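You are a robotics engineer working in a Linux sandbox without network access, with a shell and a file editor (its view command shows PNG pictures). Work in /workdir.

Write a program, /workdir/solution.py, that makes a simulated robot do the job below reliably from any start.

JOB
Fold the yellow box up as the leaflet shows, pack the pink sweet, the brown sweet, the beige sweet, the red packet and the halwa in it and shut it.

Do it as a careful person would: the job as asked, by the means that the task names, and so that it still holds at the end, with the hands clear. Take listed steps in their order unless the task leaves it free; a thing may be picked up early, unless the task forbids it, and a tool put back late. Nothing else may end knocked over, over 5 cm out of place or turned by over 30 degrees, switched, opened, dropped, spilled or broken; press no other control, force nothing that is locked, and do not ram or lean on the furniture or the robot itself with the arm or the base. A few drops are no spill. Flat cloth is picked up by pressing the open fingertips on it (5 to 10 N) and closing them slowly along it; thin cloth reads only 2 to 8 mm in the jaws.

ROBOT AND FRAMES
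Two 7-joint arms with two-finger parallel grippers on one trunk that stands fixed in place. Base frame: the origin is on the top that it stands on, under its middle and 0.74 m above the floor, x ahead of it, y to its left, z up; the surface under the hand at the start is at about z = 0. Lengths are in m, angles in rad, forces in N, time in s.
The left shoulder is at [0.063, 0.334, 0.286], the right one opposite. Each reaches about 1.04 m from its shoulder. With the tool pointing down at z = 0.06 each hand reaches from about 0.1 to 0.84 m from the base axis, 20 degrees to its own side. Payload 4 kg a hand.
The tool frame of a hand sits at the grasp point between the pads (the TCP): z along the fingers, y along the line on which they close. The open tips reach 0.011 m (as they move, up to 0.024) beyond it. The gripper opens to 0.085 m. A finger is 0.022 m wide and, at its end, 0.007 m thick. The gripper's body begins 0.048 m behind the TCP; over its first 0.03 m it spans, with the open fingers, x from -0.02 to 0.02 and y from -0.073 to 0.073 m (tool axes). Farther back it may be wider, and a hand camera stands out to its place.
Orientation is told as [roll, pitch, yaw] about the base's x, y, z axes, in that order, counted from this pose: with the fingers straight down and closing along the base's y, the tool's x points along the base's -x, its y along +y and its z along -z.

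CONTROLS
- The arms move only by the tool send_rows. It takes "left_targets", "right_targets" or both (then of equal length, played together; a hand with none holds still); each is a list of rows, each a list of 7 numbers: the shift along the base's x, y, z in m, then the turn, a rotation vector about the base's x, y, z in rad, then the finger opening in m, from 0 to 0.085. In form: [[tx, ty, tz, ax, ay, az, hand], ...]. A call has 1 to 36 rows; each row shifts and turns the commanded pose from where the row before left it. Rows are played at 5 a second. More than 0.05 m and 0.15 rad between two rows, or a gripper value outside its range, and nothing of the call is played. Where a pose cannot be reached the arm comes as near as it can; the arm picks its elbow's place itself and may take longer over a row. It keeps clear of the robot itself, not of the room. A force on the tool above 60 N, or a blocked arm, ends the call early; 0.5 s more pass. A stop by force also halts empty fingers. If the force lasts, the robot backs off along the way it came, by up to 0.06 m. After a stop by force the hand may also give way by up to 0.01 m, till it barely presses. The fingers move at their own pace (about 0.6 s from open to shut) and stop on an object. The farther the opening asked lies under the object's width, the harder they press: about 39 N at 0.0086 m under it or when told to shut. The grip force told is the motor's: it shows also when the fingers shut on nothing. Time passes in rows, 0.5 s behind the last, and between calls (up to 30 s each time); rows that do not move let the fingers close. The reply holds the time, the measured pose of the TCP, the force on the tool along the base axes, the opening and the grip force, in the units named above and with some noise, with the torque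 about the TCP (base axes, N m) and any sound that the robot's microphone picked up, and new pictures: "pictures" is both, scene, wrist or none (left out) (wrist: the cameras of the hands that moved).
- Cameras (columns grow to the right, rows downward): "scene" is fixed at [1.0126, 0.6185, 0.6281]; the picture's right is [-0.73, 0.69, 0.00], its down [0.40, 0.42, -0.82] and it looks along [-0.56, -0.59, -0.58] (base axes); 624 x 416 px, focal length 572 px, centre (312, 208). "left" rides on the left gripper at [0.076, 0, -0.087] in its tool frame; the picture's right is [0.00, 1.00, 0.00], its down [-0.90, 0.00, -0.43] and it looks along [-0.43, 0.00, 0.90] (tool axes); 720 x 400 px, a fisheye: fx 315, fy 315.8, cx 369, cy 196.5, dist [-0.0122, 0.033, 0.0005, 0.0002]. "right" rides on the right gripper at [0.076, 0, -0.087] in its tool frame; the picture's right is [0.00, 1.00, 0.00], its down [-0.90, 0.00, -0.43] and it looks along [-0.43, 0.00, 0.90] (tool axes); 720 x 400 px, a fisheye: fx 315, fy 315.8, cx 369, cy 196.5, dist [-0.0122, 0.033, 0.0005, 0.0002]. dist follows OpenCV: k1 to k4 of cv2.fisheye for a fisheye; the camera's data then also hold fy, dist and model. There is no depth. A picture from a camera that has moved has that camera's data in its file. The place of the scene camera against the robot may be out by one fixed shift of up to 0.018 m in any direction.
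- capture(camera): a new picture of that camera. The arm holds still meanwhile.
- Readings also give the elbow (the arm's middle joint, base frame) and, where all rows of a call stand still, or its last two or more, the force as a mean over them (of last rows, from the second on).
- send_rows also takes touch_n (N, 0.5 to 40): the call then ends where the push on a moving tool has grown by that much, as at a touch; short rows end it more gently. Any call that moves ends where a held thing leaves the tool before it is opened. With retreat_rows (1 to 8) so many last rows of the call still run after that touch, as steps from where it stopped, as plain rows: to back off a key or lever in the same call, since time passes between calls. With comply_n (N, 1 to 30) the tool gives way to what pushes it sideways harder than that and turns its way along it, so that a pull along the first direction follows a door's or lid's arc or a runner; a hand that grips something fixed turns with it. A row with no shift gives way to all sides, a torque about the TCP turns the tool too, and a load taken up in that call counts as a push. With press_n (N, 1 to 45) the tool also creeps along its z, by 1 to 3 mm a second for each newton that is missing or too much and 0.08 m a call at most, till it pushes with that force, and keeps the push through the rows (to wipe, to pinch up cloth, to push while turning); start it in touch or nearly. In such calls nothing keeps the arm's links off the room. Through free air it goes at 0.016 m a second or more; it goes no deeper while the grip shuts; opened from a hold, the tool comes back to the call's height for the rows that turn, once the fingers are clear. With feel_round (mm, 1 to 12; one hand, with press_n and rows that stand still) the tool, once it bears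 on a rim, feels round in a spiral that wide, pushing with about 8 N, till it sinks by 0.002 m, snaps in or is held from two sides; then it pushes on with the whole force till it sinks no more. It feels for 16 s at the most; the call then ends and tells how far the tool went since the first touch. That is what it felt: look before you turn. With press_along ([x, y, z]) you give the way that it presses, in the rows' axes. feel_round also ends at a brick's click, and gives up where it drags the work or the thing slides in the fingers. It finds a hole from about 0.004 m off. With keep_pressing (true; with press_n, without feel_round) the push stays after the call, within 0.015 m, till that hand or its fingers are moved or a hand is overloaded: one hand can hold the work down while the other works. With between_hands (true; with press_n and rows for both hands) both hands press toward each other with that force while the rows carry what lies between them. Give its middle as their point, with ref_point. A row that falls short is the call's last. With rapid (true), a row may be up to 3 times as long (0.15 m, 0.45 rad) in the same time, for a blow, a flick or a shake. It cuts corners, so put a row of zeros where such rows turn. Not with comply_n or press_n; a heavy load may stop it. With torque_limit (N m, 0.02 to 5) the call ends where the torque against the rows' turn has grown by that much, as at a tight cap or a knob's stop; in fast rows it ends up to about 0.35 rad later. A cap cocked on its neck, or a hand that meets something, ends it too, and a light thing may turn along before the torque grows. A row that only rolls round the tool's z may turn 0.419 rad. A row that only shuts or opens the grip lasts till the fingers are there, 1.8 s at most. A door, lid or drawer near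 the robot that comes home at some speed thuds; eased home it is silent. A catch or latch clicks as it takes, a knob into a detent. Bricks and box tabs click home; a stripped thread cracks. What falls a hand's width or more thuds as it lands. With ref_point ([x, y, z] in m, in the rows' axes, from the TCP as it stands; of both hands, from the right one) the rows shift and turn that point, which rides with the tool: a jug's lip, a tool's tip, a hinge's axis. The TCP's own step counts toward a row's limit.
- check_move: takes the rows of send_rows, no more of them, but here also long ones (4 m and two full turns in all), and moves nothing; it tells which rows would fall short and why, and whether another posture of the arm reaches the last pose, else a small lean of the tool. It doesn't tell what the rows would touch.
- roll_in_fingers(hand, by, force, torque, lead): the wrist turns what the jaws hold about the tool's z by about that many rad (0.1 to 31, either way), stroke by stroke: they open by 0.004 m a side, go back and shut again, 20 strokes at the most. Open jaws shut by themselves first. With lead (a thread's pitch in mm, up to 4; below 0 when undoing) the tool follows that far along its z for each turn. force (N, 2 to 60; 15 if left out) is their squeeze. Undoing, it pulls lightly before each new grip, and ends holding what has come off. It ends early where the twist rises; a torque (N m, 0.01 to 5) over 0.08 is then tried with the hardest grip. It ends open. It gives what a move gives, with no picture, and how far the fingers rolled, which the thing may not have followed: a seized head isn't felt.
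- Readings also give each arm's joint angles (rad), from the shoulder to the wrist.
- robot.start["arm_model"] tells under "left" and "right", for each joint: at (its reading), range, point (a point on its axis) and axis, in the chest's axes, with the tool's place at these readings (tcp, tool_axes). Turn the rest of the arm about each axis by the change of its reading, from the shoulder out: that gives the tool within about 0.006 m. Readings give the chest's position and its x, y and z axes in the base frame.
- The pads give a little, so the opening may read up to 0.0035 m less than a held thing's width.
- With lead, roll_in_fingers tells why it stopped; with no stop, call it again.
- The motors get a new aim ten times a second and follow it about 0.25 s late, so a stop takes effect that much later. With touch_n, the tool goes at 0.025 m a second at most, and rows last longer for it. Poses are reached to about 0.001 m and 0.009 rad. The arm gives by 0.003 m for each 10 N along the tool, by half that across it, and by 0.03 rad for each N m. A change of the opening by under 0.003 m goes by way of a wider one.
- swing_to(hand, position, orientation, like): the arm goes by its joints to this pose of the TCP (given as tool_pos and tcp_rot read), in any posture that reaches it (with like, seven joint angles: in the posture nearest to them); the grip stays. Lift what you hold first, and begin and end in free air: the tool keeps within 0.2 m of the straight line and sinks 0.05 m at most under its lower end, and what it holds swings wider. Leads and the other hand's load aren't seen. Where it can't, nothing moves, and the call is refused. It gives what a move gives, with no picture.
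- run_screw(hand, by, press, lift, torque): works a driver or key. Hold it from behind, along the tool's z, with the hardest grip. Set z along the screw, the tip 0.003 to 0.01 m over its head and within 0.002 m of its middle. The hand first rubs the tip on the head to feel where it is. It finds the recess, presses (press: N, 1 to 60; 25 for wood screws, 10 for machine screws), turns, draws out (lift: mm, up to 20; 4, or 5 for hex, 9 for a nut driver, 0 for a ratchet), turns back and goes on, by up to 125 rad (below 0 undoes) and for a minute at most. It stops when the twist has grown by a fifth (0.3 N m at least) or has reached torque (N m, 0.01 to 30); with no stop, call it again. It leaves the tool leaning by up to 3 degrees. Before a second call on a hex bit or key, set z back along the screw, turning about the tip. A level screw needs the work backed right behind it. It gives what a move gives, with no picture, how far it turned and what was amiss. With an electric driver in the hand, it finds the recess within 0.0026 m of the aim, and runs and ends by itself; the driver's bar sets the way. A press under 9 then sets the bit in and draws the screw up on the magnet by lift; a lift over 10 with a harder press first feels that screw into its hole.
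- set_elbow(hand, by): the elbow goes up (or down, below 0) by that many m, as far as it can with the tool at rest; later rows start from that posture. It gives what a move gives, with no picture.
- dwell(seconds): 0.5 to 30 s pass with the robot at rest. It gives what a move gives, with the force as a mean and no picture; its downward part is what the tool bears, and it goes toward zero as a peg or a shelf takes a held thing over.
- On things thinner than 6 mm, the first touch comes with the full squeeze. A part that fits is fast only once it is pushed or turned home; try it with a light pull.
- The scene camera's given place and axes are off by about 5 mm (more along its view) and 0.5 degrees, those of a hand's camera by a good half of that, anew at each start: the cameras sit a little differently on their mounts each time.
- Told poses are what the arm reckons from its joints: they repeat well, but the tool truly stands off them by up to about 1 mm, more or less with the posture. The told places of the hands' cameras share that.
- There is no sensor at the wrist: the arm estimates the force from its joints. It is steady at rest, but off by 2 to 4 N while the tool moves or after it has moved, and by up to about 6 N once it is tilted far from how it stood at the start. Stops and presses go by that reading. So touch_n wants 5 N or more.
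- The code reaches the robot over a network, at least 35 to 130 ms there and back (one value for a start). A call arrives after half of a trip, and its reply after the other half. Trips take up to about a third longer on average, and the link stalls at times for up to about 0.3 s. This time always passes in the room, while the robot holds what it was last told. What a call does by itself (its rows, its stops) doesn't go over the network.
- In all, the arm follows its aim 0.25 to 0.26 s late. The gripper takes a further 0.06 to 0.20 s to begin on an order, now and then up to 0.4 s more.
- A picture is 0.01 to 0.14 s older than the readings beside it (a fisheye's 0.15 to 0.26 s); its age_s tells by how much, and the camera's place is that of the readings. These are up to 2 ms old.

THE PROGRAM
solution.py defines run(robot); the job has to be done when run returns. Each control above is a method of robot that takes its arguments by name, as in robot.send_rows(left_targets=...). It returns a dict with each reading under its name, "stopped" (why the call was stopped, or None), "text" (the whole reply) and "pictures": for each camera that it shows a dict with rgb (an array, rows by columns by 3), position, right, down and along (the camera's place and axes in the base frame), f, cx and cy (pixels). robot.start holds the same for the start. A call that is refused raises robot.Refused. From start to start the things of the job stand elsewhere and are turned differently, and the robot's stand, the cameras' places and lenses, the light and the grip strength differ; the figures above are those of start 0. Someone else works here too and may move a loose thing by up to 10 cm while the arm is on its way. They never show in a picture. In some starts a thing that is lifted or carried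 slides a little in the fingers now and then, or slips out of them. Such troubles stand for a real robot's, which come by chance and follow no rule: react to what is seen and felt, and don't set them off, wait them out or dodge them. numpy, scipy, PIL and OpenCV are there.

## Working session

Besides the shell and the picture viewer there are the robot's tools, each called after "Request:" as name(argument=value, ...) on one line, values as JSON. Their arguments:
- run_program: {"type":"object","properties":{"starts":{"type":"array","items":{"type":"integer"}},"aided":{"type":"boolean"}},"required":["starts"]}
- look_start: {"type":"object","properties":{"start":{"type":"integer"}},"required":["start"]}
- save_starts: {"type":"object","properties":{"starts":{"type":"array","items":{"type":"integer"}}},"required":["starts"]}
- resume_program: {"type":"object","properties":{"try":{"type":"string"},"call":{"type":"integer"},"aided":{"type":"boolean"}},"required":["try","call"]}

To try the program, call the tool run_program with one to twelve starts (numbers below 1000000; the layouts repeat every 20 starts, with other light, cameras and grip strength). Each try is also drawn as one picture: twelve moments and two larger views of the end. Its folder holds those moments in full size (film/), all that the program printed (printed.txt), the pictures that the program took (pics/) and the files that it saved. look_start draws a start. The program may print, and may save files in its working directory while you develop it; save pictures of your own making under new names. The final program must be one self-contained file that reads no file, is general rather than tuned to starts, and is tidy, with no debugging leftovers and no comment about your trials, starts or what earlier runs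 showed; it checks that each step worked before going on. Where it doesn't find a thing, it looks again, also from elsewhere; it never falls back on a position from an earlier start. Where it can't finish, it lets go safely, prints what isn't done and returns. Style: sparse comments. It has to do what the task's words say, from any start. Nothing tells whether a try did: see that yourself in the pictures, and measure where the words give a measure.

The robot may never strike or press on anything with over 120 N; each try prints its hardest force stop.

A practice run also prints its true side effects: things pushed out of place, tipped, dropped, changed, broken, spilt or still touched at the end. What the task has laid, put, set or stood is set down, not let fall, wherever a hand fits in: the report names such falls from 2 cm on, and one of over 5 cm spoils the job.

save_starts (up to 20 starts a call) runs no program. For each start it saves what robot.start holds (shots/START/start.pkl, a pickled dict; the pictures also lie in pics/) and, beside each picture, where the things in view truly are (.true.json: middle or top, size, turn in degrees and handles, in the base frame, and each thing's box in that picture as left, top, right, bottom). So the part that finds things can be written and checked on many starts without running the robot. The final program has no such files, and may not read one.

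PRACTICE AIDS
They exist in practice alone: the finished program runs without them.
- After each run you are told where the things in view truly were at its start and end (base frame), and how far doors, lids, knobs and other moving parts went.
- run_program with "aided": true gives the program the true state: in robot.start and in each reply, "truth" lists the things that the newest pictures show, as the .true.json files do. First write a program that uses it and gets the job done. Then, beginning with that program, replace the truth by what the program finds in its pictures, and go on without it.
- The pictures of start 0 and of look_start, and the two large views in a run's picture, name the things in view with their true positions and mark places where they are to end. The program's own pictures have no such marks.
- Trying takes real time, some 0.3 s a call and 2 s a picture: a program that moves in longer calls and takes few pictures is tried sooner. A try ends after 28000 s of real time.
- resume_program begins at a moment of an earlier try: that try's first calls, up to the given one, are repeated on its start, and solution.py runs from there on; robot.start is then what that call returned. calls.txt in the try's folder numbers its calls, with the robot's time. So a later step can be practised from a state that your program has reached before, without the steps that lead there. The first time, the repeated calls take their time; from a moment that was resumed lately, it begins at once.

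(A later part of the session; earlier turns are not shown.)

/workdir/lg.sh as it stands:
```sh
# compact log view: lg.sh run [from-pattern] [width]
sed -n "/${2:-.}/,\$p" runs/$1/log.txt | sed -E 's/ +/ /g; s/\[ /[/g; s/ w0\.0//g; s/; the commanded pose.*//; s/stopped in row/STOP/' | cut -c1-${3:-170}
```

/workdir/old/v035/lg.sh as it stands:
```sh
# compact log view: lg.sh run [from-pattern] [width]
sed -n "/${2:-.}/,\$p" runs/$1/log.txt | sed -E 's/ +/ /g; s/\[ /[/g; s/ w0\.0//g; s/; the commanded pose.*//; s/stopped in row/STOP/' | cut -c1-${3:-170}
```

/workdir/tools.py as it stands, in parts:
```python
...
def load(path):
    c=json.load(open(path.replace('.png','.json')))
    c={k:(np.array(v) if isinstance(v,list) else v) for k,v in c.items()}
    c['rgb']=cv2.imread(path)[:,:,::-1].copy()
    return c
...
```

```bash
cd /workdir && sh lg.sh 038_start26 . 150 | grep -v 'follow\|inspect\| run r'
```

```text
 254.9 resume r[-7 -18 44] e26 F[-1 0 -1] 
# resumed (573 -142 1 t0) fw=51 iw=86 fs=86 ffe=84 fbe=83 ns=86 nfe=84 nbe=84
 257.5 hold r[-1 -19 8] e24 F[-2 -7 37] 
# LOOK1 (571 -142 1) err (-1.6 -1.4 0.0) fw=51/51 iw=88/85
 262.3 roll_front l[37 91 41] e1 F[0 0 -3] w75.5 
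 265.3 roll_front l[38 53 53] e5 F[-1 10 -1] w77.4 
# rolled (571 -142 1 t0) fw=90 ffe=90
 266.7 roll_front l[38 59 43] e4 F[0 9 -2] w55.0 
# rolled (571 -142 1 t0) iw=88
 267.8 roll_front l[38 60 37] e5 F[0 10 1] w47.4 
# rolled (571 -142 1 t0) wt=3 iw=102
 269.5 roll_front l[39 63 32] e5 F[0 9 2] w38.7 
# rolled (571 -142 1 t0) iw=117
 271.2 roll_front l[38 68 28] e6 F[-3 8 6] w28.5 
# rolled (571 -142 1 t0) wt=8 iw=129
 272.4 roll_front l[39 70 26] e6 F[-1 5 8] w23.0 
# rolled (571 -142 1 t0) wt=21
roll True
 275.5 run l[38 127 105] e1 F[1 -1 -2] w81.3 
# off (571 -142 1 t0) fw=52 wt=6 iw=86 ffe=85
 279.9 hold r[-2 -22 8] e24 F[1 -6 35] 
# LOOK2 (571 -142 1) err (-2.2 -0.4 -0.2) fw=54/52 wt=0/6 iw=91/86
 285.3 roll_front l[38 94 42] e1 F[2 0 -2] w76.2 
 288.3 roll_front l[38 53 54] e2 F[3 7 1] w77.1 
# rolled (571 -142 1 t0) fw=90 ffe=90
 289.6 roll_front l[38 60 44] e3 F[1 5 1] w54.4 
# rolled (571 -142 1 t0) 
 291.3 roll_front l[39 64 37] e6 F[2 0 -1] w46.4 r[-2 -22 8] e24 F[1 -6 35] STOP 2 (left hand): the held thing left the tool
# rolled (571 -142 1 t0) fw=83 wt=9 iw=103
 292.5 roll_front l[39 65 30] e4 F[1 4 1] w36.5 
# rolled (571 -141 1 t0) fw=90 iw=116
 293.6 roll_front l[39 68 26] e3 F[0 2 2] w27.5 
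# rolled (571 -141 1 t0) wt=13 iw=128
 294.8 roll_front l[39 70 25] e6 F[0 -1 5] w22.4 
# rolled (571 -141 1 t0) wt=24
roll True
 298.1 run l[39 131 104] e1 F[2 -1 -1] w81.6 
# off (571 -141 1 t0) fw=52 wt=8 iw=86 ffe=85
 302.4 hold r[-3 -20 8] e24 F[0 -5 35] 
# LOOK3 (570 -141 1) err (-1.5 -0.8 -0.1) fw=54/52 wt=0/8 iw=93/86
 307.7 roll_front l[39 93 40] e1 F[-1 1 -1] w76.5 
 310.7 roll_front l[38 52 51] e5 F[-1 6 -1] w77.4 
# rolled (570 -141 1 t0) fw=90 ffe=90
 312.0 roll_front l[38 59 42] e5 F[0 7 1] w55.0 
# rolled (570 -141 1 t0) 
 313.2 roll_front l[39 60 36] e5 F[-1 8 2] w47.7 
# rolled (570 -141 1 t0) wt=10 iw=97
 314.8 roll_front l[39 63 30] e5 F[0 7 2] w37.8 
# rolled (570 -141 1 t0) iw=112
 316.4 roll_front l[39 68 26] e4 F[-2 6 4] w27.5 
# rolled (570 -141 1 t0) wt=14 iw=128
 317.6 roll_front l[40 71 24] e4 F[0 2 7] w22.1 
# rolled (570 -141 1 t0) wt=26
roll True
 320.8 run l[38 128 105] e1 F[-1 -1 -1] w81.3 
# off (570 -141 1 t0) fw=52 wt=9 iw=86 ffe=85
 324.9 hold r[-3 -22 8] e23 F[0 -6 34] 
# LOOK4 (570 -141 1) err (-0.9 -0.0 -0.1) fw=54/52 wt=0/9 iw=93/86
 330.4 roll_front l[40 97 40] e2 F[0 -2 0] w75.5 
 333.4 roll_front l[39 55 53] e3 F[3 4 -1] w76.5 
# rolled (570 -141 1 t0) fw=86 ffe=89
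 334.9 roll_front l[40 61 43] e2 F[2 2 1] w54.4 
# rolled (570 -141 1 t0) fw=87
 336.0 roll_front l[40 61 36] e3 F[2 4 2] w45.1 
# rolled (570 -141 1 t0) fw=90 wt=11 iw=96
 337.5 roll_front l[40 65 32] e4 F[2 3 1] w41.3 r[-3 -21 8] e23 F[0 -6 36] STOP 2 (left hand): the held thing left the tool
# rolled (570 -141 1 t0) fw=84 iw=110
 338.6 roll_front l[40 69 27] e4 F[0 4 6] w25.3 
# rolled (570 -141 1 t0) fw=90 wt=16 iw=128
 340.2 roll_front l[40 71 25] e6 F[2 -1 4] w20.8 
# rolled (570 -141 1 t0) wt=27
roll True
 343.4 run l[39 133 105] e1 F[2 -2 -1] w81.6 
# off (570 -141 1 t0) fw=52 wt=10 iw=86 ffe=85
 347.5 hold r[-2 -18 8] e24 F[-1 -8 37] 
# LOOK5 (569 -141 1) err (-2.0 0.0 -0.1) fw=54/52 wt=0/10 iw=95/86
 352.8 roll_front l[38 95 40] e1 F[1 0 0] w75.5 
 355.9 roll_front l[38 54 52] e4 F[1 5 -3] w76.5 
# rolled (569 -141 1 t0) fw=90 ffe=90
 357.2 roll_front l[39 59 42] e3 F[2 4 -1] w54.7 
# rolled (569 -141 1 t0) 
 358.3 roll_front l[39 61 36] e4 F[0 7 2] w46.1 
# rolled (569 -141 1 t0) iw=95
 359.6 roll_front l[40 65 33] e6 F[1 4 1] w37.8 r[-1 -18 8] e24 F[-1 -7 35] STOP 2 (left hand): the held thing left the tool
# rolled (569 -141 1 t0) fw=86 wt=13 iw=107
 360.9 roll_front l[39 70 28] e6 F[1 7 6] w24.3 
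# rolled (569 -141 1 t0) fw=90 wt=15 iw=122
 362.1 roll_front l[38 72 25] e5 F[3 2 6] w21.1 
# rolled (569 -141 1 t0) wt=27 iw=127
roll True
 363.8 latch_front l[38 75 24] e5 F[1 0 4] w15.4 
# squeezed (569 -140 1 t0) wt=42 iw=125
 368.4 latch_front r[-78 77 63] e3 F[0 0 0] 
 371.0 press r[-79 75 54] e14 F[-3 3 20] 
# press 20 (569 -142 1 t0) wt=60 iw=119 fs=88 ns=88 nfe=90
 373.1 press r[-79 76 52] e21 F[-4 5 30] 
# press 32 (569 -142 1 t0) wt=80 iw=101
 375.1 latch_front l[38 77 18] e8 F[-2 3 10] w9.6 
# slid (569 -142 1 t0) wt=82 iw=98
 376.8 press r[-79 75 51] e23 F[-3 7 32] 
# press 42 (569 -142 1 t0) wt=87 iw=94
 378.3 latch_front l[37 78 19] e1 F[1 1 -1] w49.6 
 379.3 latch_front l[37 79 74] e2 F[3 0 -1] w49.6 
# left off (569 -142 1 t0) 
 380.8 latch_front l[47 77 57] e1 F[0 2 0] 
 382.4 press r[-79 75 51] e22 F[-2 6 31] 
# press 35 (569 -142 1 t0) 
 384.8 press l[46 77 52] e8 F[1 6 11] 
# press 15 (569 -142 1 t0) wt=90 iw=91
 386.9 press l[46 76 51] e17 F[1 8 21] 
# press 28 (569 -142 1 t0) 
 389.0 press l[46 76 51] e25 F[0 10 30] 
# press 40 (569 -143 1 t0) wt=92 iw=88 fs=90 ns=90
 390.6 latch_front l[44 77 78] e3 F[1 0 -1] 
 393.4 latch_front r[-99 -10 98] e3 F[0 1 0] 
# LOOK6 (569 -143 1) err (-3.1 -1.5 0.3) fw=92/89 wt=0/91 iw=95/88
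real 410.32092452049255
```

```bash
cd /workdir && grep -c click runs/038_start26/log.txt; grep -l 'click' runs/0*/log.txt | wc -l; for f in $(grep -l 'press 32' runs/0*/log.txt); do echo $f $(grep -E '# (squeezed|press|slid)|click' $f | sed -E 's/\([^)]*\)//; s/.*heard/HEARD/; s/ (fs|ns|nfe|ffe|fw)=[0-9]+//g; s/# //' | tr '\n' ' ' | tr -s ' ' | cut -c1-200); done
```

```text
0
17
runs/030_start0/log.txt squeezed iw=120 press 20 wt=60 press 32 iw=119 press 42 wt=65 iw=115 press 42 wt=70 iw=110 press 42 wt=74 iw=107 FAILED the tabs do not click home
runs/030_start18/log.txt squeezed wt=95 iw=65 press 20 iw=67 press 32 wt=93 press 42 press 42 press 42 FAILED the tabs do not click home
runs/030_start2/log.txt squeezed wt=86 iw=78 press 20 wt=84 iw=81 press 32 press 42 press 42 press 42 iw=83 FAILED the tabs do not click home
runs/030_start4/log.txt squeezed wt=94 iw=66 press 20 wt=92 iw=69 press 32 press 42 press 42 press 42 FAILED the tabs do not click home
runs/030_start7/log.txt squeezed wt=89 iw=74 press 20 wt=77 iw=93 press 32 press 42 press 42 iw=95 press 42 wt=75 FAILED the tabs do not click home
runs/031_start11/log.txt squeezed wt=57 iw=119 press 20 wt=69 iw=107 press 32 press 42 press 35 press 15 press 28 press 40 FAILED the tabs do not click home
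runs/032_start11/log.txt squeezed iw=154 press 20 press 32 press 42 press 35 press 15 press 28 press 40 FAILED the tabs do not click home
runs/033_start11/log.txt squeezed wt=28 iw=133 press 20 wt=58 iw=121 press 32 wt=69 iw=109 press 42 press 35 press 15 press 28 press 40 FAILED the tabs do not click home
runs/034_start11/log.txt squeezed wt=35 iw=128 press 20 wt=60 iw=119 HEARD: click, click press 32 wt=80 iw=101
runs/036_start21/log.txt squeezed wt=29 press 20 wt=56 iw=121 HEARD: click, click press 32 wt=80 iw=101
runs/036_start22/log.txt squeezed wt=30 iw=122 press 20 wt=60 iw=120 HEARD: click, click press 32 wt=81 iw=100
runs/036_start26/log.txt squeezed iw=108 press 20 iw=116 press 32 iw=118 slid wt=0 iw=120 press 42 press 35 press 15 press 28 press 40 FAILED the tabs do not click home
runs/036_start28/log.txt squeezed wt=-0 iw=131 press 20 wt=54 iw=123 HEARD: click, click press 32 wt=80 iw=100
runs/036_start33/log.txt squeezed wt=35 press 20 wt=60 iw=119 HEARD: click, click press 32 wt=81 iw=99
runs/036_start37/log.txt squeezed wt=49 iw=124 press 20 wt=61 iw=118 HEARD: click, click press 32 wt=81 iw=100
runs/037_start26/log.txt squeezed wt=40 iw=125 press 20 wt=60 iw=120 press 32 wt=78 iw=102 HEARD: click, click slid wt=82 iw=98
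runs/038_start26/log.txt squeezed wt=42 iw=125 press 20 wt=60 iw=119 press 32 wt=80 iw=101 slid wt=82 iw=98 press 42 wt=87 iw=94 press 35 press 15 wt=90 iw=91 press 28 press 40 wt=92 iw=88
```

```bash
cd /workdir && cp runs/037_start26/solution.py solution.py
```

```text
(no output)
```

Request:
resume_program(try="036_start26", call=93, aided=true)

```text
start 26: the program ran to its end; ended at 293 s after 35 calls; force stops 0; side effects: none; picture: runs/039_start26/film.png
truly, at the start (base frame, m): yellow box middle [0.54, -0.09, 0.002], turned -170.0 degrees; sweet middle [0.55, 0.163, 0.014], turned 104.0 degrees; yellow box inside top [0.54, -0.091, 0.003], turned -170.0 degrees; sweet middle [0.527, 0.255, 0.014], turned 104.0 degrees; sweet middle [0.503, 0.347, 0.013], turned 104.0 degrees; red packet middle [0.594, 0.321, 0.014], turned 104.0 degrees; halwa middle [0.619, 0.224, 0.015], turned 14.0 degrees; yellow box right side middle [0.421, -0.11, 0.002], turned to 0.0 degrees (shut 90.0, open 0.0); yellow box right front ear middle [0.403, -0.004, 0.002], turned to -0.0 degrees (shut 90.0, open 0.0); yellow box front wall middle [0.522, 0.015, 0.002], turned to -0.0 degrees (shut 90.0, open 0.0); sweet tray middle [0.568, 0.263, 0.005], turned 14.0 degrees; yellow box wall top middle [0.518, 0.042, 0.002], turned to -0.0 degrees (shut 90.0, open 0.0); yellow box inner wall middle [0.513, 0.068, 0.002], turned to -0.0 degrees (shut 90.0, open 0.0); yellow box right back ear middle [0.439, -0.214, 0.002], turned to 0.0 degrees (shut 90.0, open 0.0); sweet box leaflet middle [0.235, -0.19, 0.133], turned 92.0 degrees; yellow box back wall middle [0.558, -0.194, 0.002], turned to -0.0 degrees (shut 90.0, open 0.0)
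truly, at the end (base frame, m): yellow box middle [0.57, -0.14, 0.002], turned -179.0 degrees; sweet middle [0.55, 0.163, 0.014], turned 104.0 degrees; yellow box inside top [0.57, -0.142, 0.003], turned -179.0 degrees; sweet middle [0.527, 0.255, 0.014], turned 104.0 degrees; sweet middle [0.503, 0.347, 0.013], turned 104.0 degrees; red packet middle [0.594, 0.321, 0.014], turned 104.0 degrees; halwa middle [0.619, 0.224, 0.015], turned 14.0 degrees; yellow box right lid wing middle [0.463, -0.352, 0.002], turned to 0.6 degrees (shut 90.0, open 0.0); yellow box right back ear middle [0.501, -0.223, 0.026], turned to 83.6 degrees (shut 90.0, open 0.0); yellow box wall top middle [0.568, -0.062, 0.05], turned to 84.5 degrees (shut 90.0, open 0.0); yellow box lid middle [0.573, -0.347, 0.002], turned to 0.2 degrees (shut 90.0, open 0.0); yellow box inner wall middle [0.568, -0.066, 0.027], turned to 94.6 degrees (shut 90.0, open 0.0); yellow box back wall middle [0.571, -0.246, 0.002], turned to -0.2 degrees (shut 90.0, open 0.0); yellow box front wall middle [0.568, -0.059, 0.026], turned to 89.4 degrees (shut 90.0, open 0.0); yellow box right front ear middle [0.5, -0.063, 0.026], turned to 89.6 degrees (shut 90.0, open 0.0); yellow box left front ear middle [0.636, -0.061, 0.026], turned to 89.6 degrees (shut 90.0, open 0.0)
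truly, parts that move: yellow box right side turns from 90 (shut) to 0 (open) degrees: 0 at the start, 0 to 89.1 on the way, 89.1 at the end; yellow box right front ear turns from 90 (shut) to 0 (open) degrees: -0 at the start, -0 to 90.1 on the way, 89.6 at the end; yellow box front wall turns from 90 (shut) to 0 (open) degrees: -0 at the start, -0 to 90.6 on the way, 89.4 at the end; yellow box wall top turns from 90 (shut) to 0 (open) degrees: -0 at the start, -0 to 86 on the way, 84.5 at the end; yellow box inner wall turns from 90 (shut) to 0 (open) degrees: -0 at the start, -0 to 133.5 on the way, 94.6 at the end; yellow box right back ear turns from 90 (shut) to 0 (open) degrees: 0 at the start, 0 to 83.6 on the way, 83.6 at the end; yellow box back wall turns from 90 (shut) to 0 (open) degrees: -0 at the start, -0.2 to 0.2 on the way, -0.2 at the end; yellow box left back ear turns from 90 (shut) to 0 (open) degrees: 82.7 at the start, 82.6 to 82.7 on the way, 82.6 at the end
```

```bash
cd /workdir && sh lg.sh 039_start26 'roll True' 150 | grep -v 'follow\|inspect\| run r'
```

```text
roll True
 274.1 latch_front l[39 75 20] e1 F[-1 -2 2] w12.8 
# squeezed (570 -141 1 t0) wt=46 iw=126
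 277.9 latch_front r[-77 75 61] e1 F[0 0 -1] 
 280.5 press r[-77 71 54] e13 F[-2 3 21] 
# press 20 (570 -141 1 t0) wt=60 iw=119 nfe=90
 282.7 press r[-77 70 52] e20 F[-5 4 33] heard: click, click
# press 32 (570 -141 1 t0) wt=80 iw=100
 284.1 latch_front l[39 77 18] e3 F[1 2 -1] w49.9 
 285.1 latch_front l[39 77 74] e2 F[1 0 -2] w49.9 
# left off (570 -141 1 t0) wt=86 iw=94
 288.1 latch_front r[-97 -16 96] e1 F[-1 0 0] 
# LOOK2 (570 -140 1) err (-2.4 -2.8 0.0) fw=91/89 wt=0/84 iw=87/95
real 110.90145659446716
```

```bash
cd /workdir && ls v | head -50
```

```text
a.png
all_scene.png
b.png
c.png
f_030_start0_005.png
f_030_start0_006.png
f_030_start0_007.png
f_030_start0_008.png
f_030_start0_009.png
f_030_start0_010.png
f_030_start0_011.png
f_030_start0_012.png
f_030_start18_006.png
f_030_start18_007.png
f_030_start18_008.png
f_030_start18_009.png
f_030_start18_010.png
f_030_start18_011.png
f_030_start18_012.png
f_030_start18_013.png
f_030_start18_014.png
f_030_start7_005.png
f_030_start7_006.png
f_030_start7_007.png
f_030_start7_008.png
f_030_start7_009.png
f_030_start7_010.png
f_030_start7_011.png
f_034_start11_001.png
f_034_start11_002.png
f_034_start11_003.png
f_034_start11_004.png
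f_034_start11_005.png
f_034_start11_006.png
f_034_start11_007.png
f_034_start11_008.png
f_034_start11_009.png
f_034_start11_010.png
f_034_start11_011.png
f_034_start11_034.png
f_034_start11_035.png
f_034_start11_036.png
```

```bash
cd /workdir && python3 -c "
from tools import *
import json
best=None
for n in range(20):
    t=[x for x in json.load(open(f'shots/{n}/pics/000_scene.true.json'))['things'] if 'leaflet' in x['name']]
    if t:
        b=t[0].get('box') or t[0].get('bbox') or [v for k,v in t[0].items() if isinstance(v,list) and len(v)==4][0]
        a=(b[2]-b[0])*(b[3]-b[1])
        if not best or a>best[0]: best=(a,n,b)
print(best); _,n,b=best
im=cv2.imread(f'shots/{n}/pics/000_scene.png'); b=np.int32(b)
cv2.imwrite('v/a.png',cv2.resize(im[max(0,b[1]):b[3],max(0,b[0]):b[2]],None,fx=4,fy=4,interpolation=cv2.INTER_CUBIC))
"
```

```text
(48364, 0, [261, 14, 487, 228])
```

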